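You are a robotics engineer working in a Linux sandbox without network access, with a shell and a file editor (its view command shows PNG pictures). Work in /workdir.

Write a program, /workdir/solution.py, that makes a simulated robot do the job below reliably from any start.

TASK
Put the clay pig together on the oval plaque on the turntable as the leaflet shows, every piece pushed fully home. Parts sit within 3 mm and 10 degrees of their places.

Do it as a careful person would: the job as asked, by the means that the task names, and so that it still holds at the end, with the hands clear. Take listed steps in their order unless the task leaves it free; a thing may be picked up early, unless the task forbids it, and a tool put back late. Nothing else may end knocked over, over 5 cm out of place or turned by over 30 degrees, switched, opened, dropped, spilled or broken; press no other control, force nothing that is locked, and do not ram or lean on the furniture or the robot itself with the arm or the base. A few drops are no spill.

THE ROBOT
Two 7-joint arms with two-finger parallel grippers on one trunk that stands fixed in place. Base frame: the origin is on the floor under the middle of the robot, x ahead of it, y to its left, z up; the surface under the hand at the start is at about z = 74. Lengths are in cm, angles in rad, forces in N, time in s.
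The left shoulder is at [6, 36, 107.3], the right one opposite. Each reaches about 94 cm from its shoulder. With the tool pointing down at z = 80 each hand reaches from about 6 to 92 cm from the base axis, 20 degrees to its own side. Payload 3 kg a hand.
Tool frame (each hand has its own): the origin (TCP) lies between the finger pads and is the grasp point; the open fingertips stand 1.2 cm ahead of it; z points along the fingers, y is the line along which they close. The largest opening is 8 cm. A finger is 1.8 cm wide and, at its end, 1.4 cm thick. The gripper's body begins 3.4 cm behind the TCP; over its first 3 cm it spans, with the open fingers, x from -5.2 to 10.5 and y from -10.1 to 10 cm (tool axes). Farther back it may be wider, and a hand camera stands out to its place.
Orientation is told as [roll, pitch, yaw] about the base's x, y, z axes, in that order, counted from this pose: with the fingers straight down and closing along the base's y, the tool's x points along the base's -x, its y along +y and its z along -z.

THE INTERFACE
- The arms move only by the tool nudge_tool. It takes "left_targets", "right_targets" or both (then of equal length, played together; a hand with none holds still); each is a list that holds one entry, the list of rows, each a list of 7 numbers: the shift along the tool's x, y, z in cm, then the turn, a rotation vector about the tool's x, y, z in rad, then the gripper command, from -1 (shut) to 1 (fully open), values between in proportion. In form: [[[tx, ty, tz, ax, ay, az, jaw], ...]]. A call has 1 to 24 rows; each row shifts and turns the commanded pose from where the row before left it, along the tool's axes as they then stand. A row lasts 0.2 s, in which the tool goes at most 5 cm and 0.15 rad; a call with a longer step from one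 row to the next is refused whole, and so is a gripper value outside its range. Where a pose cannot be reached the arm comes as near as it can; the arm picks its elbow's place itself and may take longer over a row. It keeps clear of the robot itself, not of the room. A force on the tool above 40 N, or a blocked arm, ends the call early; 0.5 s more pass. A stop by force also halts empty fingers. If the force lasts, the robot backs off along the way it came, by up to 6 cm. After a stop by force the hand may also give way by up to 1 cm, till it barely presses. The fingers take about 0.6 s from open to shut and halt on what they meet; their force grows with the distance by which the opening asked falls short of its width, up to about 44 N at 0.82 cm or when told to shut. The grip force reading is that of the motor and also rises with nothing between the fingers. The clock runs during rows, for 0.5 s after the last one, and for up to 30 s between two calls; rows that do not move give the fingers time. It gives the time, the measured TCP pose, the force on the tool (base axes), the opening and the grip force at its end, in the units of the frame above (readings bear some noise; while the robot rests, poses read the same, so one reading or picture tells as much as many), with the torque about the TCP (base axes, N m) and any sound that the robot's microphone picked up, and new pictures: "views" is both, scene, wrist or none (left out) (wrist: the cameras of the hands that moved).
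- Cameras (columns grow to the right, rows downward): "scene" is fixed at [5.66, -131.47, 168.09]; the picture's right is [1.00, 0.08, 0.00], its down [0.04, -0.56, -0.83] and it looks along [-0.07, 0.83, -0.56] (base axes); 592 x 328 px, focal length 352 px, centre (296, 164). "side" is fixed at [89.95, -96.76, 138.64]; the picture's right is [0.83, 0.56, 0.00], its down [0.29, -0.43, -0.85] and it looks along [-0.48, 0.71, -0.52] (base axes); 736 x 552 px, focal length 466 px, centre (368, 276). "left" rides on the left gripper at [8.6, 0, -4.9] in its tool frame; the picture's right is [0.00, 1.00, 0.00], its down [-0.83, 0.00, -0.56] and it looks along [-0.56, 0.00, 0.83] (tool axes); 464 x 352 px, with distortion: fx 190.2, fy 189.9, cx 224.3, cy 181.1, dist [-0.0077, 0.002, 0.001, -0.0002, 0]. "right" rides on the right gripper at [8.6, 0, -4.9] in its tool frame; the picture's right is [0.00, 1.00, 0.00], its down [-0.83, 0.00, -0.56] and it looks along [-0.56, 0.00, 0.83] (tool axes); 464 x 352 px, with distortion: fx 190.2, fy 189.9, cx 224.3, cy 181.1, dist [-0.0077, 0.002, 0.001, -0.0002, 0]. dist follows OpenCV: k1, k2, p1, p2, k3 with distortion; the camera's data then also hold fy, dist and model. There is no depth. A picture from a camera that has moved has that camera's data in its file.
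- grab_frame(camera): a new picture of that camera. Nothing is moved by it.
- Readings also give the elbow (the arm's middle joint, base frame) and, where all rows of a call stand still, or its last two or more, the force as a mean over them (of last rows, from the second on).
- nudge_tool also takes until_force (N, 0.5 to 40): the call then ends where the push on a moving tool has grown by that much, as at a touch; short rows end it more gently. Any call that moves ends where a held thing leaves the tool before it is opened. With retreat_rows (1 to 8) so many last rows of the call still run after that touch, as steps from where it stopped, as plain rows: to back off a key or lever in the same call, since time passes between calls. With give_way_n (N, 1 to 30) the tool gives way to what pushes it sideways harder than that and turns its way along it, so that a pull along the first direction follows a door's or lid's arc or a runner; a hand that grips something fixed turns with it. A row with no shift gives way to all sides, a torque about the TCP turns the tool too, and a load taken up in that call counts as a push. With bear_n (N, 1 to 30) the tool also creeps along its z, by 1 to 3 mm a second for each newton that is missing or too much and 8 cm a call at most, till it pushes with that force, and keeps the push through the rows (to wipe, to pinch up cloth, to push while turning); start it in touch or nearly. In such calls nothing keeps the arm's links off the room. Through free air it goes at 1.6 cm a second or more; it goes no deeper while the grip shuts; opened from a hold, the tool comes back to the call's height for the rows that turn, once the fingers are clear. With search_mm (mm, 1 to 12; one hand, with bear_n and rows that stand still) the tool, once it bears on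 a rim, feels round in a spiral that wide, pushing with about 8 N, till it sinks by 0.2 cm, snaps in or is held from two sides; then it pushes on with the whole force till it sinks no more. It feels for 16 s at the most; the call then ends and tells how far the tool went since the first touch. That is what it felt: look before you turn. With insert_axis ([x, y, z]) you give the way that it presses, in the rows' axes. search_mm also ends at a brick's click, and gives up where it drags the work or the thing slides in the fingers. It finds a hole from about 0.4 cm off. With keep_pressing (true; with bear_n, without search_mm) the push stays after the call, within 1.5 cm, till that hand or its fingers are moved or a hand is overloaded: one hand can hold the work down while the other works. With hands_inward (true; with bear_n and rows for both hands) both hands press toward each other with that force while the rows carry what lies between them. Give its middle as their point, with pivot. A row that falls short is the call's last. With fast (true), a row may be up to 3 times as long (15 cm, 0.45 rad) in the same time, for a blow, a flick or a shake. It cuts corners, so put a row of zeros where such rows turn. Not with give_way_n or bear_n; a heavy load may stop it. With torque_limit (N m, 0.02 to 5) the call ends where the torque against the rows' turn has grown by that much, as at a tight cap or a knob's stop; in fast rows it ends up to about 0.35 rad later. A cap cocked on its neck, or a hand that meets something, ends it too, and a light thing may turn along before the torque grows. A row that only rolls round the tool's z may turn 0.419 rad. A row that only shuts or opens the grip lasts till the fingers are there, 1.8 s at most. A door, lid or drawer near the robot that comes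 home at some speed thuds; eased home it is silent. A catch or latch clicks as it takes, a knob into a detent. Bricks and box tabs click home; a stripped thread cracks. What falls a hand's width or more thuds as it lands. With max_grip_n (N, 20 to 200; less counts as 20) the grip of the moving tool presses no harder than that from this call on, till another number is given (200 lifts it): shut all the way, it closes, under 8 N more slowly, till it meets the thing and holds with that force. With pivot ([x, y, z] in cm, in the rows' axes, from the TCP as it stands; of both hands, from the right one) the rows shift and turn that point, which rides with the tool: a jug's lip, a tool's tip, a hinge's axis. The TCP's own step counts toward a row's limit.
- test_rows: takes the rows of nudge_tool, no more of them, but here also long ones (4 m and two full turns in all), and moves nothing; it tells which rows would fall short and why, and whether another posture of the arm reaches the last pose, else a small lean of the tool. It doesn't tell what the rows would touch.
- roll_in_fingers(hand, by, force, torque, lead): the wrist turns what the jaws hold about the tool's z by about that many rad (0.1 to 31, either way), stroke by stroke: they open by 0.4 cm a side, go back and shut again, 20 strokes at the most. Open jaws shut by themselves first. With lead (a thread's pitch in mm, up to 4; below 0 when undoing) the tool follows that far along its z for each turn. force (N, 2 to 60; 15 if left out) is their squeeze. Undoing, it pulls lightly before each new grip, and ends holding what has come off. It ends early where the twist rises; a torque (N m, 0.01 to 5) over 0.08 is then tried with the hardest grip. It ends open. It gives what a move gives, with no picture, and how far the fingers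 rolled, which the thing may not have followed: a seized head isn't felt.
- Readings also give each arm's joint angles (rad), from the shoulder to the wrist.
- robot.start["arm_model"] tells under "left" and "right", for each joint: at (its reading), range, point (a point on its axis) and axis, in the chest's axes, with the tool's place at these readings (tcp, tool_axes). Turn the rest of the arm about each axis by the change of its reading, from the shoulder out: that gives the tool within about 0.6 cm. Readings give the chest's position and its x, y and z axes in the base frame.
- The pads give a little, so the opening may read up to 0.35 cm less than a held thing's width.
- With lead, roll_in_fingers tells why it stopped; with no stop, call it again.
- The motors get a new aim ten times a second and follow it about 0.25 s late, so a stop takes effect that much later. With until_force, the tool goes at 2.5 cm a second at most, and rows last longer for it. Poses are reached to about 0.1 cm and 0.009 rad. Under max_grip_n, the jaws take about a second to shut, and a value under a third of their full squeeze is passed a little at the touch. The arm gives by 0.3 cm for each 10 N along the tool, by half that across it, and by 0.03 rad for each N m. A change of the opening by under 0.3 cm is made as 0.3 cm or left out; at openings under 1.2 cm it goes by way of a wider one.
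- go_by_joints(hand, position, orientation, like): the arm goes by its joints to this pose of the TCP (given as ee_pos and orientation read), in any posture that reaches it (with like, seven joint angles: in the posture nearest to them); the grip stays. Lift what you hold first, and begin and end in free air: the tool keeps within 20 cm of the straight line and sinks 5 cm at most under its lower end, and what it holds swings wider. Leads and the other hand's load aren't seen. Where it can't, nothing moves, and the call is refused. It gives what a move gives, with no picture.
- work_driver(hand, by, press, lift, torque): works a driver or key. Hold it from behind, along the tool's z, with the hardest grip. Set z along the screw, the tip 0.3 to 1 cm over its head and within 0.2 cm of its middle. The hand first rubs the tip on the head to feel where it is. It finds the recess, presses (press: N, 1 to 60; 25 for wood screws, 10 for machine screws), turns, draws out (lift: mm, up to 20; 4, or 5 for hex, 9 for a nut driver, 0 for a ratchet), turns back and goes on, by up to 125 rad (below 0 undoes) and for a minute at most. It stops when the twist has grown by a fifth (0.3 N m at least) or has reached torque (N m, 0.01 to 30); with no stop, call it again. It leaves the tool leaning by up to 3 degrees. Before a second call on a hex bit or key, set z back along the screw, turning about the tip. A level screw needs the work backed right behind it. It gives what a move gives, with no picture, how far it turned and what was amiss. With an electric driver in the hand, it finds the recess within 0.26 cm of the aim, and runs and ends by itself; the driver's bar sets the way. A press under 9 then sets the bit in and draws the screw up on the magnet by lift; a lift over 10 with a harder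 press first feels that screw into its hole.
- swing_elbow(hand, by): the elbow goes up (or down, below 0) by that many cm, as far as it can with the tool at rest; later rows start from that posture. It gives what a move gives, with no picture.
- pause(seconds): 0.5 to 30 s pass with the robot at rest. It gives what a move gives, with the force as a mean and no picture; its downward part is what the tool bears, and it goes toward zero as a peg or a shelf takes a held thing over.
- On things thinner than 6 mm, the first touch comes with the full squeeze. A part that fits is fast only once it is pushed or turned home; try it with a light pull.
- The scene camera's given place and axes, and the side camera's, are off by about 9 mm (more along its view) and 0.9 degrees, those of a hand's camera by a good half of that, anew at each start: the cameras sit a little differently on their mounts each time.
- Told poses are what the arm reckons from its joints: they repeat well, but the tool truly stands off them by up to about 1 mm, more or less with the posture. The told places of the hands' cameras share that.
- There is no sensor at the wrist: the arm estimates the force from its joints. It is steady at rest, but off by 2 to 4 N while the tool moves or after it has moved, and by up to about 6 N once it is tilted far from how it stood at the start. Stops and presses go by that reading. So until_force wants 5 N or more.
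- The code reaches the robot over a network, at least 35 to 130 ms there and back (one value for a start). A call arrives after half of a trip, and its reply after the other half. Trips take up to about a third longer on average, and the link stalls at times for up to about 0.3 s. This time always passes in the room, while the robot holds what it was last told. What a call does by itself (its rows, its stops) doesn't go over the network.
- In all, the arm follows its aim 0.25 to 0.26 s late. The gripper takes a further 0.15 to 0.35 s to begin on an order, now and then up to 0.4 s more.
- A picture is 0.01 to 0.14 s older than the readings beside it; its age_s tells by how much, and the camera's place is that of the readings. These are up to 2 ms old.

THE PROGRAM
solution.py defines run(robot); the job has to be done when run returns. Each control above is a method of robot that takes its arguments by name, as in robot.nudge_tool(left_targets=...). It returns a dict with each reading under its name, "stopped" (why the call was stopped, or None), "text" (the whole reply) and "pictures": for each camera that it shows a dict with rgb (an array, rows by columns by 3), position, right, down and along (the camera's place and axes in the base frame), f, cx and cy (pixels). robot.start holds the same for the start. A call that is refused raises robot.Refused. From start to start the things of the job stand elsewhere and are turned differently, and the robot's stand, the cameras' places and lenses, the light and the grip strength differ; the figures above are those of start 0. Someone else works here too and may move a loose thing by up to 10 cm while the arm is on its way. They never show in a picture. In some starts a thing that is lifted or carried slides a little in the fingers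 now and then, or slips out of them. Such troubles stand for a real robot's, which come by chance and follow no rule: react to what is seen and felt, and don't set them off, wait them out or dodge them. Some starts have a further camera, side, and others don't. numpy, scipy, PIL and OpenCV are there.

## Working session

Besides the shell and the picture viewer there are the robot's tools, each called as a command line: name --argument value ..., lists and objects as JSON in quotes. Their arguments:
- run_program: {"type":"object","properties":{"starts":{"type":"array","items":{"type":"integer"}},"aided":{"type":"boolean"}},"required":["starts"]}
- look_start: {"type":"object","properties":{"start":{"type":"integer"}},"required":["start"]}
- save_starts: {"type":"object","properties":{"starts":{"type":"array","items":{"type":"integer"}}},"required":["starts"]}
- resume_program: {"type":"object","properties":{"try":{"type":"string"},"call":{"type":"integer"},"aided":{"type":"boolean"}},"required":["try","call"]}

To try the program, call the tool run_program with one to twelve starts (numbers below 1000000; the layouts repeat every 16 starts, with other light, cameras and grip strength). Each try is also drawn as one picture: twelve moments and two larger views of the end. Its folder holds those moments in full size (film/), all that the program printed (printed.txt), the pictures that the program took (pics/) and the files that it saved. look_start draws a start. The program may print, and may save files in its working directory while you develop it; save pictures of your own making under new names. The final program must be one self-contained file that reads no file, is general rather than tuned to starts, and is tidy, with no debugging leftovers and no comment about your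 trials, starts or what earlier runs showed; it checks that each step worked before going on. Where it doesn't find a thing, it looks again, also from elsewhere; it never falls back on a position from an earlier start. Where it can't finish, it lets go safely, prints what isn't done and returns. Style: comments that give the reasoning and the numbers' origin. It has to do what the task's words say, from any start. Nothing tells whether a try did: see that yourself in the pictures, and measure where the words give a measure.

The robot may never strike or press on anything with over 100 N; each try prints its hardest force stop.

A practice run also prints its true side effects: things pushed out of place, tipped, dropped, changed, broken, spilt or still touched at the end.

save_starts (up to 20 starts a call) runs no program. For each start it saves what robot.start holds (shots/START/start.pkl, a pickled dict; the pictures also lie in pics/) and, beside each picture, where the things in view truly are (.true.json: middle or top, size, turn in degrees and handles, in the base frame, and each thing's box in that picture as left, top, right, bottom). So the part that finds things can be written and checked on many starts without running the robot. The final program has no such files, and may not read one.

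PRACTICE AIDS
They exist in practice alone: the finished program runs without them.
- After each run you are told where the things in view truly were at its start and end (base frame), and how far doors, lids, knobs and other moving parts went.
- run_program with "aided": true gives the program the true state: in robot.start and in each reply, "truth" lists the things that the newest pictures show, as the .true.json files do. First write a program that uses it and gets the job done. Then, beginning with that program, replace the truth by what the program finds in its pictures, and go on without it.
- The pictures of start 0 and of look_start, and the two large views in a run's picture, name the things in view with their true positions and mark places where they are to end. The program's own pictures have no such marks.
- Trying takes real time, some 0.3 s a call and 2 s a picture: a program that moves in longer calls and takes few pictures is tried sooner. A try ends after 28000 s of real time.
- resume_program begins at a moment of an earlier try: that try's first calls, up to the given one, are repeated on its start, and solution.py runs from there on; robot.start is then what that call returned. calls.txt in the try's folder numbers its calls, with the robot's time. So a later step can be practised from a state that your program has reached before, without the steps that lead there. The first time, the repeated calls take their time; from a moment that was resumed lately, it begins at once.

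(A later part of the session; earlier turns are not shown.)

```bash
cd /workdir && cat src/h_plan.py src/d_parts.py
```

```text
# ----------------------------------------------------------------------------------------------
# Choosing grips
# ----------------------------------------------------------------------------------------------
PAD_MIDDLE = 0.35           # along the tool's z: a pad runs from 0.5 cm behind the TCP to the tip
SLACKS = (1.6, 0.7)         # how much wider than a part the fingers open: with room, and without
PUSH_OPENING = 5.0          # two fingers that far apart push the plate without spinning it
PUSH_PLAY = 0.6             # between them and its rim as they come down
STAND_OFF = 2.0             # from a seat's entry to the first touch
LET_GO = 0.8                # and how much wider to let go of it


@dataclass
class Reach:
    """A tool pose, the pose from which a straight move leads there, and the posture at that one."""
    T: np.ndarray
    entry: np.ndarray
    q: np.ndarray
    opening: float
    run: np.ndarray         # the postures on the way in
    cost: float


def grip_styles(upright, contacts, leans):
    """Grips from tool axes [azimuth] and the points midway between the two contacts. A style is a
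    lean about the closing line and the spot on the pads that meets the contacts. Returns the tool's
    poses [style, azimuth] and a cost to each style that grows as the spot nears the pad's edge."""
    spots = [(0, PAD_MIDDLE), (0, 0.62), (0, 0.8), (0.3, 0.62), (-0.3, 0.62), (0.52, 0.82), (-0.52, 0.82)]
    lean, u, w = np.array([(a * DEG, *spot) for a in leans for spot in spots]).T
    rot = upright @ about(1, lean)[:, None]
    tools = pose(rot, contacts - (rot @ np.c_[u, 0 * u, w][:, None, :, None])[..., 0])
    edge = np.minimum(0.9 - np.abs(u), 1.2 - w)
    return tools, (4 * (0.85 - edge) + 0.5 * np.abs(lean) + np.abs(u))[:, None]


def square_grips(kind):
    """Grips for fitting a part, in its own frame: the fingers close across its axis, at its waist.
    Returns the tool's poses [style, azimuth], the width at each azimuth and the costs."""
    size = KINDS[kind]
    azimuths = np.arange(0, 360, 10 if size.width == size.depth else 90) * DEG      # an oval only square
    leans = np.arange(-60, 61, 7.5) if size.width > 5 else np.arange(-172.5, 181, 7.5)
    tools, cost = grip_styles(about(2, azimuths + np.pi / 2) @ TOOL_DOWN, size.waist * EZ, leans)
    if size.stroke == DOWEL:        # 4.5 mm farther out it holds less well, but the fingers clear the pig better
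        tools, cost = np.r_[tools, shifted(tools, 0.45 * EZ)], np.r_[cost, cost + 2]
    widths = np.hypot(size.width * np.cos(azimuths), size.depth * np.sin(azimuths))
    return tools, widths, cost + (widths > size.width + 0.1) * 2.0


def carrying_grips(part):
    """Grips that only have to carry a part, in the base frame: any two opposite spots of its clay, or
    of the whole of it, will do if the line between them is within the pads' friction (25 degrees)."""
    azimuth, slope = grid(np.arange(0, 360, 10), [0, -20, 20]).T * DEG
    upright = np.tile(about(2, azimuth + np.arctan2(part.T[1, 2], part.T[0, 2])) @ about(0, slope) @ TOOL_DOWN, (2, 1, 1))
    closing, ends = upright[:, :, 1], []
    whole = place(part.T, np.concatenate([solid.points for solid in part.solids]))
    for sign in (1, -1):
        along = sign * closing @ whole.T
        along[:len(slope), len(part.solids[0].points):] = -np.inf
        weights = np.exp((along - along.max(1, keepdims=True)) / 0.02)
        ends.append(weights @ whole / weights.sum(1, keepdims=True))
    skew = angle_between(ends[0] - ends[1], closing)
    keep = skew < 25 * DEG
    keep[len(slope):] &= np.linalg.norm(np.subtract(*np.split(ends[0] - ends[1], 2)), axis=1) > 0.1
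    first, second = ends[0][keep], ends[1][keep]
    tools, cost = grip_styles(upright[keep], (first + second) / 2, np.arange(-45, 46, 9))
    widths = np.ceil(np.sum((first - second) * closing[keep], 1) * 10) / 10
    # Taken end to end, a part tends to swing round till it lies across the fingers.
    cost = cost + 12 * skew[keep] + 3 * np.abs(np.tile(slope, 2)[keep]) + 2.5 * (widths - widths.min())
    for end in (first, second):
        x, _, z = np.moveaxis((inverse(tools) @ np.c_[end, np.ones(len(end))][..., None])[..., :3, 0], -1, 0)
        cost[(np.abs(x) > 0.8) | (z > 1.05) | (z < -0.4)] = np.inf
    for column, width in enumerate(widths):         # nor may the dowel be in the fingers' way
        cost[clearance_to(part, tools[:, column], width + 0.3) < 0, column] = np.inf
    return tools, widths, cost


def tightness(clearance):
    """The cost of passing that near to something."""
    return np.where(clearance > 0.05, 4 * np.exp(-np.maximum(clearance, 0) / 0.35), np.inf)


def clearances(room, tools, gaps, but=()):
    """Room.clearance for a table of poses with an opening to each column."""
    out = np.zeros(tools.shape[:2])
    for gap in np.unique(gaps.round(2)):
        columns = gaps.round(2) == gap
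        some = tools[:, columns].reshape(-1, 4, 4)
        rough = room.distance(place(some, gripper_skin(gap)[::23])).min(1)
        rough[rough > 0] = room.clearance(some[rough > 0], gap, but, floor=0)
        out[:, columns] = rough.reshape(len(tools), -1)
    return out


def posture_costs(arm, tools, wanted):
    """How awkward the best posture is for each of the wanted poses; infinite for the rest."""
    out = np.full(wanted.shape, np.inf)
    for index in zip(*np.nonzero(wanted)):
        q = arm.postures(tools[index], 40)
        if len(q):
            out[index] = arm.awkwardness(q).min()
    return out


def find_reach(rig, hand, T, ways, opening, but=()):
    """The best way in to the pose T, of the given shifts from it; None if none is free."""
    arm, shares = rig.arms[hand], np.array([1, 0.7, 0.4, 0.2, 0])[:, None]
    lines = [pose(T[:3, :3], T[:3, 3] + shares * by) for by in ways]
    room = np.array([rig.room.clearance(line, opening, but) for line in lines])
    costs = tightness(room).mean(1) + tightness(room[:, 0] - 0.6)
    for i in np.argsort(costs)[:np.isfinite(costs).sum()]:
        choice = rig.postures(hand, lines[i][0])
        for q in choice[::max(1, len(choice) // 8)][:5]:
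            run = arm.follow(q, lines[i])
            if run is not None and rig.arm_clearance(hand, run).min() > 0:
                return Reach(T, lines[i][0], q, opening, run, costs[i] + arm.awkwardness(run).max())
    return None


def ways_from_table(T):
    """Up, back along the fingers, between these two, or along the pads."""
    back, along = -T[:3, 2], T[:3, 0]
    return [5.5 * unit(by) for by in (EZ, back, EZ + back, back + 0.5 * along, back - 0.5 * along) if unit(by)[2] > 0.4]


def pick_costs(room, part, tools, widths):
    """For a table of grips on a part that lies in the room: their costs, and how wide to open."""
    by_slack = np.array([tightness(clearances(room, tools, widths + slack, [part])) + 0.8 * i
                         for i, slack in enumerate(SLACKS)])
    # As they close, the fingers must not catch on the edge of the board or the block, which are loose.
    for column, width in enumerate(widths):
        tips = gripper_skin(width)[:2 * len(FINGER_SKIN)]
        by_slack[:, room.distance(place(tools[:, column], tips[tips[:, 2] > 0])).min(1) < 0.05, column] = np.inf
    return by_slack.min(0), np.minimum(widths + np.take(SLACKS, by_slack.argmin(0)), WIDEST)


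@dataclass
class Plan:
    hand: str
    part: Thing
    pick: Reach
    seat: Reach
    width: float
    cost: float


def plan_move(rig, part, goal, hands=HANDS):
    """The cheapest way to pick the part up and set it down at the goal with one grip, or None."""
    size, room = KINDS[part.kind], rig.room
    grips, widths, grip_cost = square_grips(part.kind)
    picks, seats = part.T @ grips, goal @ grips
    seat_cost = tightness(clearances(room, seats, widths + LET_GO, [part]))
    pick_cost, openings = pick_costs(room, part, picks, widths)
    pick_cost += grip_cost
    # From one azimuth at the pick, the part's symmetry leads to these at the seat.
    count = len(widths)
    offsets = np.arange(0, count, count // (size.turns or count))
    partners = (np.arange(count)[:, None] + offsets) % count
    seat_wanted = np.isfinite(seat_cost) & np.isfinite(pick_cost)[:, partners].any(2)
    pick_wanted = np.isfinite(pick_cost) & np.isfinite(seat_cost)[:, partners].any(2)
    options = []
    for hand in hands:
        first = pick_cost + posture_costs(rig.arms[hand], picks, pick_wanted)
        second = seat_cost + posture_costs(rig.arms[hand], seats, seat_wanted)
        total = first[:, :, None] + second[:, partners]
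        options += [(total[s, a, k], hand, s, a, partners[a, k]) for s, a, k in np.argwhere(np.isfinite(total))]
    best, picked, seated = None, {}, {}
    for rough, hand, s, a, b in sorted(options):
        if best is not None and (rough > best.cost or len(picked) + len(seated) > 40):
            break
        if (hand, s, a) not in picked:
            picked[hand, s, a] = find_reach(rig, hand, picks[s, a], ways_from_table(picks[s, a]), openings[s, a], [part])
        if picked[hand, s, a] and (hand, s, b) not in seated:
            seated[hand, s, b] = find_reach(rig, hand, seats[s, b], [(size.stroke + STAND_OFF) * goal[:3, 2]],
                                            widths[b] + LET_GO, [part])
        pick, seat = picked[hand, s, a], seated.get((hand, s, b))
        if pick and seat:
            cost = max(rough, pick.cost + seat.cost + pick_cost[s, a] + seat_cost[s, b])
            if best is None or cost < best.cost:
                best = Plan(hand, part, pick, seat, widths[a], cost)
    return best


def plan_seat(rig, hand, goal):
    """The best way to the goal for the part that the hand holds, as it now lies in the fingers."""
    load, opening = rig.load[hand], rig.gap(hand) + LET_GO
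    size, ways = KINDS[load.kind], []
    tools = (goal @ pose(about(2, np.linspace(0, 2 * np.pi, size.turns or 36, endpoint=False))) @ inverse(load.T))[None]
    costs = tightness(clearances(rig.room, tools, np.full(tools.shape[1], opening)))
    costs = (costs + posture_costs(rig.arms[hand], tools, np.isfinite(costs)) + 0.3 * turn_between(tools, rig.tool(hand)))[0]
    for i in np.argsort(costs)[:np.isfinite(costs).sum()]:
        reach = find_reach(rig, hand, tools[0, i], [(size.stroke + STAND_OFF) * goal[:3, 2]], opening)
        ways += [(reach.cost + costs[i], reach)] if reach else []
        if len(ways) > 3:
            break
    return min(ways, key=lambda way: way[0])[1] if ways else None


def unhandiness(kind, rot):
    """How far parts with these axes are from lying in the handiest way; an ear also has to lie flat."""
    size = KINDS[kind]
    off = np.abs(np.arccos(np.clip(rot[..., 2, 2], -1, 1)) - size.tilts[0] * DEG)
    return off + (size.width > size.depth) * np.abs(np.arcsin(np.clip(rot[..., 2, 0], -1, 1)))


def free_spots(room, part):
    """Level places on the table, the board or the block with room all round, and their costs."""
    spots = grid(np.arange(TABLE_FRONT + 9, TABLE_BACK - 9, 2.0), np.arange(TABLE_END + 9, 44, 2.0), [0])
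    spots[:, :2] += room.centre
    spots[:, 2] = room.floor(spots)
    spots = spots[(room.floor(spots, 4) == room.floor(spots, -4)) & (room.distance(spots + 6 * EZ) > 4.5)]
    gaps = [room.beyond_plate(spots - share * room.way_back()) - 2 for share in (0, 0.5, 1)]
    gaps += [np.linalg.norm(spots - middle(thing), axis=1) - thing.solids[0].radius
             for thing in room.loose if thing is not part]
    gap = np.min(gaps, 0) - part.solids[0].radius
    return spots[gap > 2], (6 * np.exp(-gap / 3) + np.linalg.norm(spots - middle(part), axis=1) / 15)[gap > 2]


def settled(room, kind, T):
    """A part that is let go in the pose T, once it has tipped into its handiest way of lying."""
    level, centre = unit(np.cross(EZ, T[:3, 2]) + 1e-6 * EX), SHAPES[kind][0].middle
    rot = turn(level * (KINDS[kind].tilts[0] * DEG - angle_between(T[:3, 2], EZ))) @ T[:3, :3]
    part = thing_at(kind, pose(rot, place(T, centre) - rot @ centre))
    part.T[2, 3] += room.floor(middle(part)) - place(part.T, skin(part))[:, 2].min()
    return part


def find_rest(rig, hand, part, held, rot, opening, goal=None):
    """A way to put down the part, which has the pose held in the tool's frame, on a free spot, with
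    the tool's axes rot but turned about the vertical; if it can be, so that it can go on to the goal."""
    room = rig.room
    spots, costs = free_spots(room, part)
    spots, costs = spots[np.argsort(costs)[:60:3]], np.sort(costs)[:60:3]
    rots = about(2, np.arange(0, 360, 30) * DEG) @ rot
    points = place(pose(rots) @ held, skin(part))
    tools = pose(rots, spots[:, None] - np.c_[points.mean(1)[:, :2], points[..., 2].min(1)])
    costs = costs[:, None] + tightness(clearances(room, tools, np.full(len(rots), opening), [part]))
    costs += posture_costs(rig.arms[hand], tools, np.isfinite(costs))
    first, lies = None, part.T
    for i in np.argsort(costs.min(0))[:np.isfinite(costs).any(0).sum()] if len(spots) else ():
        reach = find_reach(rig, hand, tools[costs[:, i].argmin(), i], [5 * EZ], opening, [part])
        if reach and goal is not None and unhandiness(part.kind, rot @ held[:3, :3]) < 40 * DEG:
            part.T = settled(room, part.kind, reach.T @ held).T
            first, reach, part.T = first or reach, plan_move(rig, part, goal) and reach, lies
        if reach:
            return reach
    return first


def tippings(kind, tools, held, opening):
    """For grips on a part, which has the poses held in the tools' frames: the tools' axes after the
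    turn about the closing line that best lays it on a top, and how unhandy it then is."""
    leans = np.arange(-99, 100, 4.5) * DEG
    rot = tools[:, None, :3, :3] @ about(1, leans)
    points = np.concatenate([solid.points for solid in SHAPES[kind]])[::3]
    lowest = (rot[..., 2, :] @ np.swapaxes(place(held, points), 1, 2)).min(-1)
    room = (rot[..., 2, :] @ gripper_skin(opening).T).min(-1) - lowest
    cost = np.where(room > 0.12, unhandiness(kind, rot @ held[:, None, :3, :3]) + 0.05 * np.abs(leans), np.inf)
    return rot[np.arange(len(rot)), cost.argmin(1)], cost.min(1)


def plan_shift(rig, part, goal=None):
    """A way to move the part to a free spot, turned as far toward its handiest way of lying as the
    hand can turn without touching the top; None if there is none."""
    tools, widths, grip_cost = carrying_grips(part)
    costs, openings = pick_costs(rig.room, part, tools, widths)
    options = np.argwhere(np.isfinite(costs + grip_cost))
    costs, helds = (costs + grip_cost)[tuple(options.T)], inverse(tools[tuple(options.T)]) @ part.T
    rots = np.zeros((len(options), 3, 3))
    for some in np.array_split(np.arange(len(options)), len(options) // 100 + 1) if len(options) else ():
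        rots[some], unhandy = tippings(part.kind, tools[tuple(options[some].T)], helds[some], widths.max() + LET_GO)
        costs[some] += 12 * unhandy
    hands = sorted(HANDS, key=lambda hand: np.linalg.norm(rig.arms[hand].shoulder - middle(part)))
    tries = 0
    for i in np.argsort(costs)[:min(600, np.isfinite(costs).sum())]:
        s, a = options[i]
        for hand in hands:
            if tries < 6 and len(rig.postures(hand, tools[s, a])):
                pick = find_reach(rig, hand, tools[s, a], ways_from_table(tools[s, a]), openings[s, a], [part])
                rest = pick and find_rest(rig, hand, part, helds[i], rots[i], widths[a] + LET_GO, goal)
                tries += bool(pick)
                if rest:
                    return Plan(hand, part, pick, rest, widths[a], costs[i])
    return None


def plan_push(rig, by):
    """A push on the plate's rim that slides the turntable by that much: the hand and its reach.
    None if there is none, or if something stands in the turntable's way."""
    room, pushes, steps = rig.room, [], np.linspace(0.25, 1, 4)[:, None] * by
    points = np.concatenate([place(thing.T, skin(thing)) for thing in room.loose + [room.block]])
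    under = (PLATE_RADIUS - FOOT_RADIUS) * (points[:, 2] < PLATE_Z - PLATE_THICKNESS - 0.3)
    if (room.beyond_plate(points - steps[:, None]) + under).min() < 1:
        return None
    for hand, half_turn, lean in itertools.product(HANDS, (0, np.pi), (0, -13, 13, -26, 26)):
        rot = about(2, np.arctan2(by[1], by[0])) @ about(1, lean * DEG) @ about(2, half_turn) @ TOOL_DOWN
        line = pose(rot, room.turntable.T[:3, 3] - 0.4 * EZ - np.arange(14, 19, 0.1)[:, None] * unit(by))
        T = line[np.argmax(room.clearance(line, PUSH_OPENING) > PUSH_PLAY - 0.2)]
        reach, tools = find_reach(rig, hand, T, [4 * EZ], PUSH_OPENING), pose(rot, T[:3, 3] + steps)
        run = reach and rig.arms[hand].follow(reach.run[-1], tools)
        gaps = []
        for tool, q, part_way in zip(tools, run, steps) if run is not None else ():
            room.slide_turntable(part_way)
            gaps += [room.clearance(tool[None], PUSH_OPENING)[0], rig.arm_clearance(hand, q[None])[0]]
            room.slide_turntable(-part_way)
        if gaps and min(gaps) > 0.2:
            pushes.append((reach.cost + abs(lean) / 15, hand, reach))
    return min(pushes, key=lambda push: push[0])[1:] if pushes else None


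def plan_slide(rig, part):
    """The plate overhangs the board, and the palm cannot get down beside it. This finds a short slide of
    the turntable that frees the part, leaves its foot on the board and can be undone."""
    room, options = rig.room, []
    slides = grid([-7.5, -4, 0, 4, 7.5], [-14, -10, -7, -4, 0, 4, 7, 10, 14], [0]) + room.way_back()
    for by in sorted(slides, key=np.linalg.norm):
        length = np.linalg.norm(by)
        if options and length > options[0][2] + 3:
            break
        if length < 2 or by @ (middle(part) - room.turntable.T[:3, 3]) > 0 or not plan_push(rig, by):
            continue
        room.slide_turntable(by)
        loose, room.loose = room.loose, [part]
        plan = plan_shift(rig, part)
        room.loose = [thing for thing in loose if thing is not part]
        if plan and (np.linalg.norm(room.way_back()) < 2 or plan_push(rig, room.way_back())):
            options.append((plan.cost + 2 * plan.pick.cost + length / 2, by, length))
        room.loose = loose
        room.slide_turntable(-by)
    return min(options, key=lambda option: option[0])[1] if options else None


# ----------------------------------------------------------------------------------------------
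# The kit. Sizes are the parts' outlines as the hand cameras show them; profiles are (height,
# radius). A part's origin is the middle of the face that it sits on, its z points away from that
# face, and the pig looks along -y.
# ----------------------------------------------------------------------------------------------
DOWEL = 1.22                # how far dowels and pegs stand out
DOWEL_RADIUS = 0.275
HOLE_RADIUS = 0.29
PLAQUE_TOP, ROD_TOP, ROD_AT = 1.32, 10.0, 1.2
BODY_TOP, COLLAR_TOP, HEAD_TOP = 5.51, 1.155, 4.68
PEGS = {"trotter": [(2.62, -3.62), (-2.62, -3.62)], "apple": [(5.74, 0)]}
ARM_FACES = [face_at((s * 1.70, -1.58, 3.63), s * 46, 25.5) for s in (1, -1)]
TAIL_FACE = face_at((0, 2.56, 2.0), 180, 26)
EAR_FACES = [face_at((s * 1.945, 0, 3.81), s * 90, 41) for s in (1, -1)]
SNOUT_FACE = face_at((0, -2.37, 2.17), 0, 20)
HAT_FACE = pose(at=(0, 0, HEAD_TOP))
TROTTER_STRETCH = 1.345     # its length over its width
UNDERSIDE = pose(about(0, np.pi))


def rounded(profile, stretch=1.0, sides=28):
    return lathe(profile, stretch, sides, rings=2 * len(profile) - 1)


def pin(foot, tip):
    """A dowel or peg on the z axis, chamfered at its tip."""
    shoulder = tip - 0.19 * np.sign(tip - foot)
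    return lathe([(foot, DOWEL_RADIUS), (shoulder, DOWEL_RADIUS), (tip, DOWEL_RADIUS - 0.125)], sides=16)


def make_shapes():
    dowel = Solid(pin(0, -DOWEL), "wood")
    torso = cut(rounded([(0, 1.88), (0.6, 2.49), (1.4, 2.79), (2.3, 2.81), (3.3, 2.72), (4.4, 2.39),
                         (BODY_TOP, 1.58)], sides=48), ARM_FACES)
    head_faces = EAR_FACES + [SNOUT_FACE, HAT_FACE]
    skull = cut(rounded([(0, 1.53), (0.5, 2.18), (1.2, 2.6), (2.1, 2.75), (3.1, 2.59), (4.0, 2.12),
                         (HEAD_TOP + 0.02, 1.23)], sides=48), head_faces)
    rod = np.r_[box((-0.4, -0.4, PLAQUE_TOP), (0.4, 0.4, ROD_TOP - 0.25)),
                box((-0.17, -0.17, ROD_TOP - 0.1), (0.17, 0.17, ROD_TOP))]
    return {
        "plaque": [Solid(lathe([(0, 7.93), (PLAQUE_TOP - 0.35, 7.98), (PLAQUE_TOP, 7.75)], 0.78, 48), "cream"),
                   Solid(rod + (0, ROD_AT, 0), "wood")]
        + [Solid(pin(0, 1.27) + (*at, PLAQUE_TOP), "wood") for at in PEGS["trotter"] + PEGS["apple"]],
        "body": [Solid(cut(torso, [TAIL_FACE]), "clay"),
                 Solid(torso[(place(inverse(TAIL_FACE), torso)[:, 1] < -2.7) & (torso[:, 1] > 0)], "clay"),
                 mark(pose(about(2, np.pi / 4), (0, 0, BODY_TOP)), 0.594, sides=4)]
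        + [mark(face, HOLE_RADIUS) for face in ARM_FACES + [TAIL_FACE]],
        "head": [Solid(skull, "clay")] + [mark(face, HOLE_RADIUS) for face in head_faces]
        + [Solid(ball((s * 1.147, -2.05, 3.6), 0.235), "dark") for s in (1, -1)],
        "collar": [Solid(rounded([(0, 1.83), (0.58, 2.11), (COLLAR_TOP, 1.86)]), "red"),
                   mark(pose(at=(0, 0, COLLAR_TOP)), 0.63), mark(UNDERSIDE, 0.63)],
        "apple": [Solid(rounded([(0, 0.79), (0.4, 1.11), (1.0, 1.3), (1.6, 1.31), (2.16, 1.14), (2.45, 0.62),
                                 (2.5, 0.05)]), "red"),
                  Solid(ball((0, 0, 2.62), (0.13, 0.13, 0.35)), "dark"), mark(UNDERSIDE, HOLE_RADIUS)],
        "trotter": [Solid(rounded([(0, 0.98), (0.4, 1.18), (0.9, 1.225), (1.4, 1.155), (1.93, 0.87), (2.15, 0.43),
                                   (2.2, 0.03)], TROTTER_STRETCH), "clay"), mark(UNDERSIDE, HOLE_RADIUS)],
        "arm": [Solid(rounded([(0, 0.70), (0.7, 0.83), (1.5, 0.865), (2.1, 0.83), (2.67, 0.70), (2.93, 0.34),
                               (2.98, 0.03)]), "clay"), dowel],
        "ear": [Solid(rounded([(0, 0.86), (0.4, 1.01), (0.9, 1.07), (1.5, 0.97), (2.1, 0.65), (2.7, 0.16)],
                              0.54), "clay"), dowel],
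        "snout": [Solid(rounded([(0, 1.01), (0.73, 1.135), (1.46, 1.02)]), "clay"), dowel]
        + [mark(pose(at=(s * 0.42, 0, 1.46)), 0.2, 1.45) for s in (1, -1)],
        "tail": [Solid(lathe([(0, 0.65), (2.19, 0.667)]), "clay"), dowel],
        "hat": [Solid(rounded([(0, 0.88), (0.5, 0.92), (1.1, 0.86), (1.7, 0.71), (2.4, 0.45)]), "red"), dowel,
                Solid(lathe([(2.4, 0.45), (2.8, 0.2)]), "red"), Solid(ball((0, 0, 2.99), 0.28), "white")],
    }


SHAPES = make_shapes()


@dataclass
class Kind:
    waist: float            # the height at which the part is widest, and so is gripped
    width: float            # across x there
    depth: float            # across y there
    turns: int              # in how many turns about z it looks the same; 0 for a round part
    stroke: float           # how far it slides from the first touch till it is home
    tilts: tuple            # degrees from upright at which it rests on a top; the first is the handiest


KINDS = {
    "body": Kind(2.9, 5.5, 5.5, 1, ROD_TOP - PLAQUE_TOP, (0,)),
    "apple": Kind(1.35, 2.6, 2.6, 0, 1.27, (0,)),
    "trotter": Kind(1.0, 2.35, 3.2, 1, 1.27, (0, 180)),
    "arm": Kind(1.5, 1.68, 1.68, 0, DOWEL, (90, 0)),
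    "collar": Kind(0.6, 4.1, 4.1, 0, ROD_TOP - PLAQUE_TOP - BODY_TOP, (0,)),
    "tail": Kind(1.5, 1.35, 1.35, 0, DOWEL, (90, 0)),
    "head": Kind(2.15, 5.35, 5.35, 1, ROD_TOP - PLAQUE_TOP - BODY_TOP - COLLAR_TOP, (0,)),
    "snout": Kind(0.73, 2.25, 2.25, 2, DOWEL, (90, 0, 180)),
    "ear": Kind(0.95, 2.13, 1.2, 2, DOWEL, (90, 0)),
    "hat": Kind(1.05, 1.8, 1.8, 0, DOWEL, (106, 0)),
}

# The leaflet's order: each part's kind, the part that takes it, and its place on that one.
STEPS = ([("body", "plaque", pose(at=(0, ROD_AT, PLAQUE_TOP)))]
         + [(kind, "plaque", pose(at=(*at, PLAQUE_TOP))) for kind in ("apple", "trotter") for at in PEGS[kind]]
         + [("arm", "body", face) for face in ARM_FACES]
         + [("collar", "plaque", pose(at=(0, ROD_AT, PLAQUE_TOP + BODY_TOP))), ("tail", "body", TAIL_FACE),
            ("head", "plaque", pose(at=(0, ROD_AT, PLAQUE_TOP + BODY_TOP + COLLAR_TOP))),
            ("snout", "head", SNOUT_FACE)]
         + [("ear", "head", face) for face in EAR_FACES] + [("hat", "head", HAT_FACE)])


def thing_at(kind, T):
    return Thing(kind, SHAPES[kind], T)
```

```bash
cd /workdir && cat dev/e11.py dev/y_base.py dev/z_trace.py build_x lg; ./build_x e11 && python3 -c "import solution" && echo ok
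```

```text
def run(robot):
    import traceback
    job=start_job(robot)
    try: job.work()
    except Exception: P(traceback.format_exc())
    try: job.finish()
    except Exception: P(traceback.format_exc())
    P('FINAL',' | '.join(f'{p.kind} '+true_off(job,p,i)[5:] for i,p in job.seated.items()))
    P('END',len(job.room.built),job.rig.read['t'],time.process_time())


import sys,pickle,time,json
class Tee:
    def __init__(s): s.f=open('log.txt','w',buffering=1)
    def write(s,t): s.f.write(t)
    def flush(s): pass
np.set_printoptions(precision=2,suppress=True,linewidth=170)
def dirn(az,el): return np.array([np.cos(el*DEG)*np.cos(az*DEG),np.cos(el*DEG)*np.sin(az*DEG),np.sin(el*DEG)])
NAMES={'clay apple':'apple','clay arm':'arm','clay collar':'collar','clay ear':'ear','clay pig body':'body','clay pig head':'head','clay snout':'snout','clay trotter':'trotter','curly clay tail':'tail','pointed clay hat':'hat','oval clay plaque':'plaque'}
def true_thing(t):
    k=NAMES[t['name']];R=about(2,t['yaw']*DEG)@about(0,t['tilt']*DEG)
    zc=t['size'][2]/2-(1.2 if k in('arm','ear','snout','tail','hat') else 0)
    return thing_at(k,pose(R,np.array(t['centre'])-R[:,2]*zc))
LEAF=[(19.2,12,0),(21.2,1,-4),(23.3,.2,-7.6),(22.4,-6.3,-3.6),(24,2,-1.2),(19.2,3.1,-1.4),(22,7.7,-.9),(23.9,-.3,10.3),(23.2,-2.8,6.5),(23.4,-3.5,0),(22.3,3,-8),(20.7,7.2,-1.5),(23.2,9.3,-3),(23.9,3.2,-13),(23.7,-7.9,.4),(19.6,11.7,-3.2)]
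def true_room(s):
    sys.path.insert(0,'/workdir');from tool_truth import truth
    L=truth(s%16);P=[t for t in L if 'plaque' in t['name']][0]
    c=np.array(P['centre'][:2]);lx,ly,la=LEAF[s%16]
    room=Room(thing_at('turntable',pose(at=np.r_[c,PLATE_Z])),thing_at('block',pose(at=np.r_[c+[-1,-28],BLOCK_Z])),thing_at('leaflet',pose(about(2,la*DEG)@about(1,30*DEG),np.r_[c+[lx,ly],74.5])),true_thing(P))
    room.loose=[true_thing(t) for t in L if t['name'] in NAMES and t is not P]
    if s%16==7: room.loose.append(true_thing(dict(name='curly clay tail',yaw=-34,tilt=90,size=[1.3,1.3,3.4],centre=[49.2,-24.1,75.6])))
    return room
class Wrap:
    "logs calls"
    def __init__(s,r):
        s.r=r;s.Refused=r.Refused;s.n=0;s.npic=0;s.truth=r.start.get('truth') or [];s.tape=None if type(r).__name__ in('Fake','Replay') else open('tape.pkl','wb')
        s.keep('start',{},r.start)
        s.start=dict(r.start)
        if 'arm_model' not in s.start:
            S=pickle.load(open('/workdir/shots/0/start.pkl','rb'));s.start['arm_model']=S['arm_model'];s.start['chest position']=S['chest position']
    def keep(s,name,k,r):
        if s.tape: pickle.dump((name,k,{**r,'pictures':{c:{**p,'rgb':None} for c,p in r.get('pictures',{}).items()}}),s.tape);s.tape.flush()
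    def __getattr__(s,name):
        def f(**k):
            try: r=getattr(s.r,name)(**k)
            except s.Refused as e: print('Refused',name,{a:np.round(b,2).tolist() if isinstance(b,list) else b for a,b in k.items()},e);raise
            s.n+=1;s.keep(name,k,r);s.truth=r.get('truth') or s.truth
            h=k.get('hand') or k.get('camera') or ('left' if 'left_targets' in k else 'right')
            if name in('nudge_tool','go_by_joints','pause'):
                rows=np.array(k[h+'_targets'][0]) if name=='nudge_tool' else None
                d='' if rows is None else f"{len(rows)}r {rows[:,:3].sum(0)} j{rows[-1,6]*4+4:.1f} "+str({a:(np.round(b,2).tolist() if a=='insert_axis' else b) for a,b in k.items() if 'targets' not in a} or '')
                extra=[l for l in r['text'].split('\n') if l and not l.startswith(('t:','left','right','chest','stops so','truth'))]
                print(f"#{s.n} {r['t']:6.1f} {h[0]} {name[:5]} {d} -> {r[h+'_ee_pos']} F{r.get(h+'_mean force',r[h+'_force'])} M{r[h+'_moment']} g{r[h+'_finger_gap']}/{r[h+'_gripper_force']}",' | '.join(extra)[:330])
            return r
        return f


def P(*a): print(*a)
def rv(T): return np.degrees(turn_vector(T[:3,:3])).round(0)
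def truths(job): return [true_thing(t) for t in job.rig.robot.truth if t['name'] in NAMES]
def err(job,thing):
    c=[t for t in truths(job) if t.kind==thing.kind]
    if not c: return ''
    t=min(c,key=lambda t:np.linalg.norm(middle(t)-middle(thing)))
    return f'[err {thing.kind} {((middle(thing)-middle(t))*10).round(1)} {np.degrees(angle_between(t.T[:3,2],thing.T[:3,2])):.0f}d' +(f' x{np.degrees(angle_between(t.T[:3,0],thing.T[:3,0])):.0f}' if KINDS.get(thing.kind) is None or KINDS[thing.kind].turns else '')+']'
def trace(cls,name,pre=None,post=None):
    f=getattr(cls,name) if cls else globals()[name]
    def g(*a,**k):
        if pre: pre(*a,**k)
        c=time.process_time();r=f(*a,**k)
        if post: post(r,time.process_time()-c,*a,**k)
        return r
    if cls: setattr(cls,name,g)
    else: globals()[name]=g
def pdesc(p):
    if not p: return None
    el=lambda T:f"el{np.degrees(np.arcsin(np.clip(-T[2,2],-1,1))):.0f}/az{np.degrees(np.arctan2(T[1,2],T[0,2])):.0f}/cam{np.degrees(np.arctan2(T[1,0],T[0,0])):.0f}"
    if isinstance(p,Reach): return f'{el(p.T)} c{p.cost:.1f}'
    return f"{p.hand} {p.part.kind} c{p.cost:.1f} w{p.width:.1f} op{p.pick.opening:.1f} pick {pdesc(p.pick)} seat {pdesc(p.seat)}"
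def freeze(job):
    room,rig=job.room,job.rig;th=lambda t:t and (t.kind,t.T)
    return dict(f=[th(t) for t in room.furniture()+[room.plaque]],centre=room.centre,built=[th(t) for t in room.built],loose=[th(t) for t in room.loose],insp=[t in job.inspected for t in room.loose],
        mounts=job.eyes.mounts,bal=job.eyes.balances,aim=rig.aim,opening=rig.opening,load={h:th(t) for h,t in rig.load.items()},slid=job.slid,trail=rig.trail,pic=rig.robot.npic)
def thaw(job,S):
    th=lambda t:t and thing_at(*t);rig=job.rig
    room=job.room=rig.room=Room(*map(th,S['f']));room.centre=S['centre'];room.built=list(map(th,S['built']));room.loose=list(map(th,S['loose']))
    job.seated=dict(enumerate(room.built));job.slid=S.get('slid');rig.trail=S.get('trail',rig.trail);job.inspected=[t for t,i in zip(room.loose,S['insp']) if i];job.eyes.mounts=S['mounts'];job.eyes.balances=S['bal'];rig.aim=S['aim'];rig.opening=S['opening'];rig.load={h:th(t) for h,t in S['load'].items()}
def snap(job,tag):
    n=job.rig.robot.n
    if job.rig.robot.tape: pickle.dump((n,tag,freeze(job)),job.states);job.states.flush()
def load_state(run,n):
    with open(f'/workdir/runs/{run}/states.pkl','rb') as f:
        while True:
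            m,tag,S=pickle.load(f)
            if m==n: return S
def install():
    def adv(j,i): snap(j,'advance');P(f'== step {i} {"end" if i is None else STEPS[i][0]} call {j.rig.robot.n} t {j.rig.read["t"]:.0f}')
    trace(Job,'advance',adv)
    for n in('inspect','search','push_turntable','lay_down','make_room','find_pig','look_over'): trace(Job,n,lambda j,*a,n=n:P('--',n,[getattr(x,'kind',x) for x in a if isinstance(x,(Thing,np.ndarray,str,int))]))
    trace(Job,'confirm',None,lambda r,c,j,p,v:P('   confirm',p.kind,middle(p),p.T[:3,2],err(j,p)))
    trace(Job,'find_parts',None,lambda r,c,j,*a:P(f'-- parts {c:.0f}s missing',j.missing(),' '.join(f'{t.kind[:3]}{middle(t)[:2].round(0)}t{np.degrees(np.arccos(t.T[2,2])):.0f}' for t in j.room.loose)))
    trace(Job,'gauge_load',lambda j,*a:snap(j,'load'),lambda r,c,j,h,*a:P(f'   load {j.rig.load[h].T[:3,3]} {j.rig.load[h].T[:3,2]}',err(j,j.held(h))))
    trace(Job,'gauge',lambda j,*a:snap(j,'gauge'),lambda r,c,j,h,i,w,*d:P(f'   OFF {(r[1][:3,3]*10).round(1)} {rv(r[1])} {c:.1f}s n{len(w)} x{cross(j,i):.0f}',err(j,j.host(i)),true_off(j,j.held(h),i)))
    trace(Job,'let_go',lambda j,*a:snap(j,'let_go'),lambda r,c,j,h,i,*a:P(f'   CHECK',true_off(j,j.room.built[-1],i)))
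    trace(None,'colour_votes',None,lambda r,c,t,v,*a:sys._getframe(2).f_code.co_name!='gauge_seat' and P(f'   votes {t.kind} {r.round()} v{len(v)}'))
    trace(Rig,'way',None,lambda r,c,*a:(c>3 or r is None) and P(f'   way {c:.1f}s',r and len(r)))
    trace(None,'refit',None,lambda r,c,t,v,*a,**k:P(f'   refit {t.kind} {r[0]:.2f} {r[1]:.0f} v{len(v)} {c:.1f}s'))
    trace(None,'read_tokens',None,lambda r,c,*a:P('   tokens',r))
    for n in('plan_move','plan_seat','plan_shift'): trace(None,n,None,lambda r,c,*a,n=n,**k:P(f'   {n} {c:.1f}s',pdesc(r)))
    trace(None,'plan_slide',None,lambda r,c,*a:P(f'   plan_slide {c:.1f}s',r))
def cross(j,i): return np.degrees(angle_between(*[(j.rig.tool(h)@j.eyes.mounts[h])[:3,3]-j.goal(i)[:3,3] for h in HANDS]))
def true_off(j,part,i):
    "offset of the part's box middle from where it belongs, in the seat's frame; and tilt's difference"
    raw=[t for t in j.rig.robot.truth if t['name'] in NAMES];a=[t for t in raw if NAMES[t['name']]==part.kind];b=[true_thing(t) for t in raw if NAMES[t['name']]==STEPS[i][1]]
    if not a or not b: return ''
    t=min(a,key=lambda t:np.linalg.norm(np.array(t['centre'])-middle(part)));G=b[0].T@STEPS[i][2];zc=t['size'][2]/2-(1.2 if part.kind in('arm','ear','snout','tail','hat') else 0)
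    return f"TRUE {((place(inverse(G),t['centre'])-zc*EZ)*10).round(1)} {t['tilt']-np.degrees(np.arccos(np.clip(G[2,2],-1,1))):.0f}d"
def start_job(robot):
    sys.stdout=Tee();install();job=Job(Rig(Wrap(robot)));job.states=open('states.pkl','wb');return job
#!/bin/bash
cd /workdir; cat src/[a-w]_*.py dev/y_base.py dev/z_trace.py dev/$1.py > solution.py
#!/usr/bin/env python3
# lg RUN [from_call [to_call]] [-v|-m] : compact log (-m: with gauges)
import sys,re,glob,signal
signal.signal(signal.SIGPIPE,signal.SIG_DFL)
a=[x for x in sys.argv[1:] if x[0]!='-'];v='-v' in sys.argv;mid='-m' in sys.argv;d=glob.glob(f'/workdir/runs/*{a[0]}')[-1];lo=int(a[1]) if len(a)>1 else 0;hi=int(a[2]) if len(a)>2 else 1e9
n=0;out='';sq=lambda s:re.sub(r'\s+',' ',s).replace('[ ','[').replace(' ]',']').replace('. ',' ').replace('.]',']').strip();last=None
r=lambda x:re.sub(r'-?\d+\.?\d*',lambda k:str(round(float(k[0]))),x)
for l in open(d+'/log.txt'):
    if l[0]=='#': n=int(l[1:].split()[0])
    if not lo<=n<=hi: continue
    s=sq(re.sub(r'\|? ?hardest press of base.*','',l))
    if v: print(s[:210]);continue
    if l[0]=='#':
        m=re.search(r' g[\d.-]+/[\d.-]+ (.+)',s)
        if m and not m[1].startswith('age'): out+='F' if 'changed by as' in m[1] and not mid else f' !#{n} {m[1][:70]}!'
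    elif l.startswith('=='): w=s.split();out+=f'\n{w[3]}@{w[5]}:' if mid or w[2]!=last else f' @{w[5]}';last=w[2];first=1
    elif s.startswith('refit'): out+=' '+s.split()[2][1:] if mid else ''
    elif s.startswith('OFF'):
        m=re.match(r'OFF (\[.*?\]) (\[.*?\]) \S+ (n\d) (\S+)',s);t=re.search(r'TRUE (.*)',s)
        out+=f" {m[3]}{r(m[1])}{r(m[2])}"+(f"T{r(t[1])}" if t else '') if mid else (' '+(m[4] if m[3]=='n2' else 'n1'))*first+'*';first=0
    elif s.startswith('CHECK'): out+=' ok'+r(s[10:])
    elif s.startswith('votes'): out+=' v'+'/'.join(re.findall(r'\d+',s)[:2]) if 'end' not in out[-400:] or mid else ''
    elif s.startswith('-- parts'): out+=' parts'+re.search(r'missing (\[.*?\])',s)[1].replace('[]','')
    elif s.startswith('--'): out+=' '+s.split()[1][:4]
    elif s.startswith('way'): out+=' '+s.replace(' ','_')
    elif s.startswith('plan_'): w=s.split();out+=f" {w[0][5:7]}:{'-' if w[2]=='None' else w[2][0]+w[4][1:] if w[0]!='plan_seat' and len(w)>4 and w[0]!='plan_slide' else w[-1]}"
    elif s.startswith('FINAL'): out+='\n'+r(s)
    elif s.startswith(('Step','END','Trace','File','The ','Not','Refused')) or 'Error' in s: out+=f' <{s[:110]}>'
print(out)
ok
```

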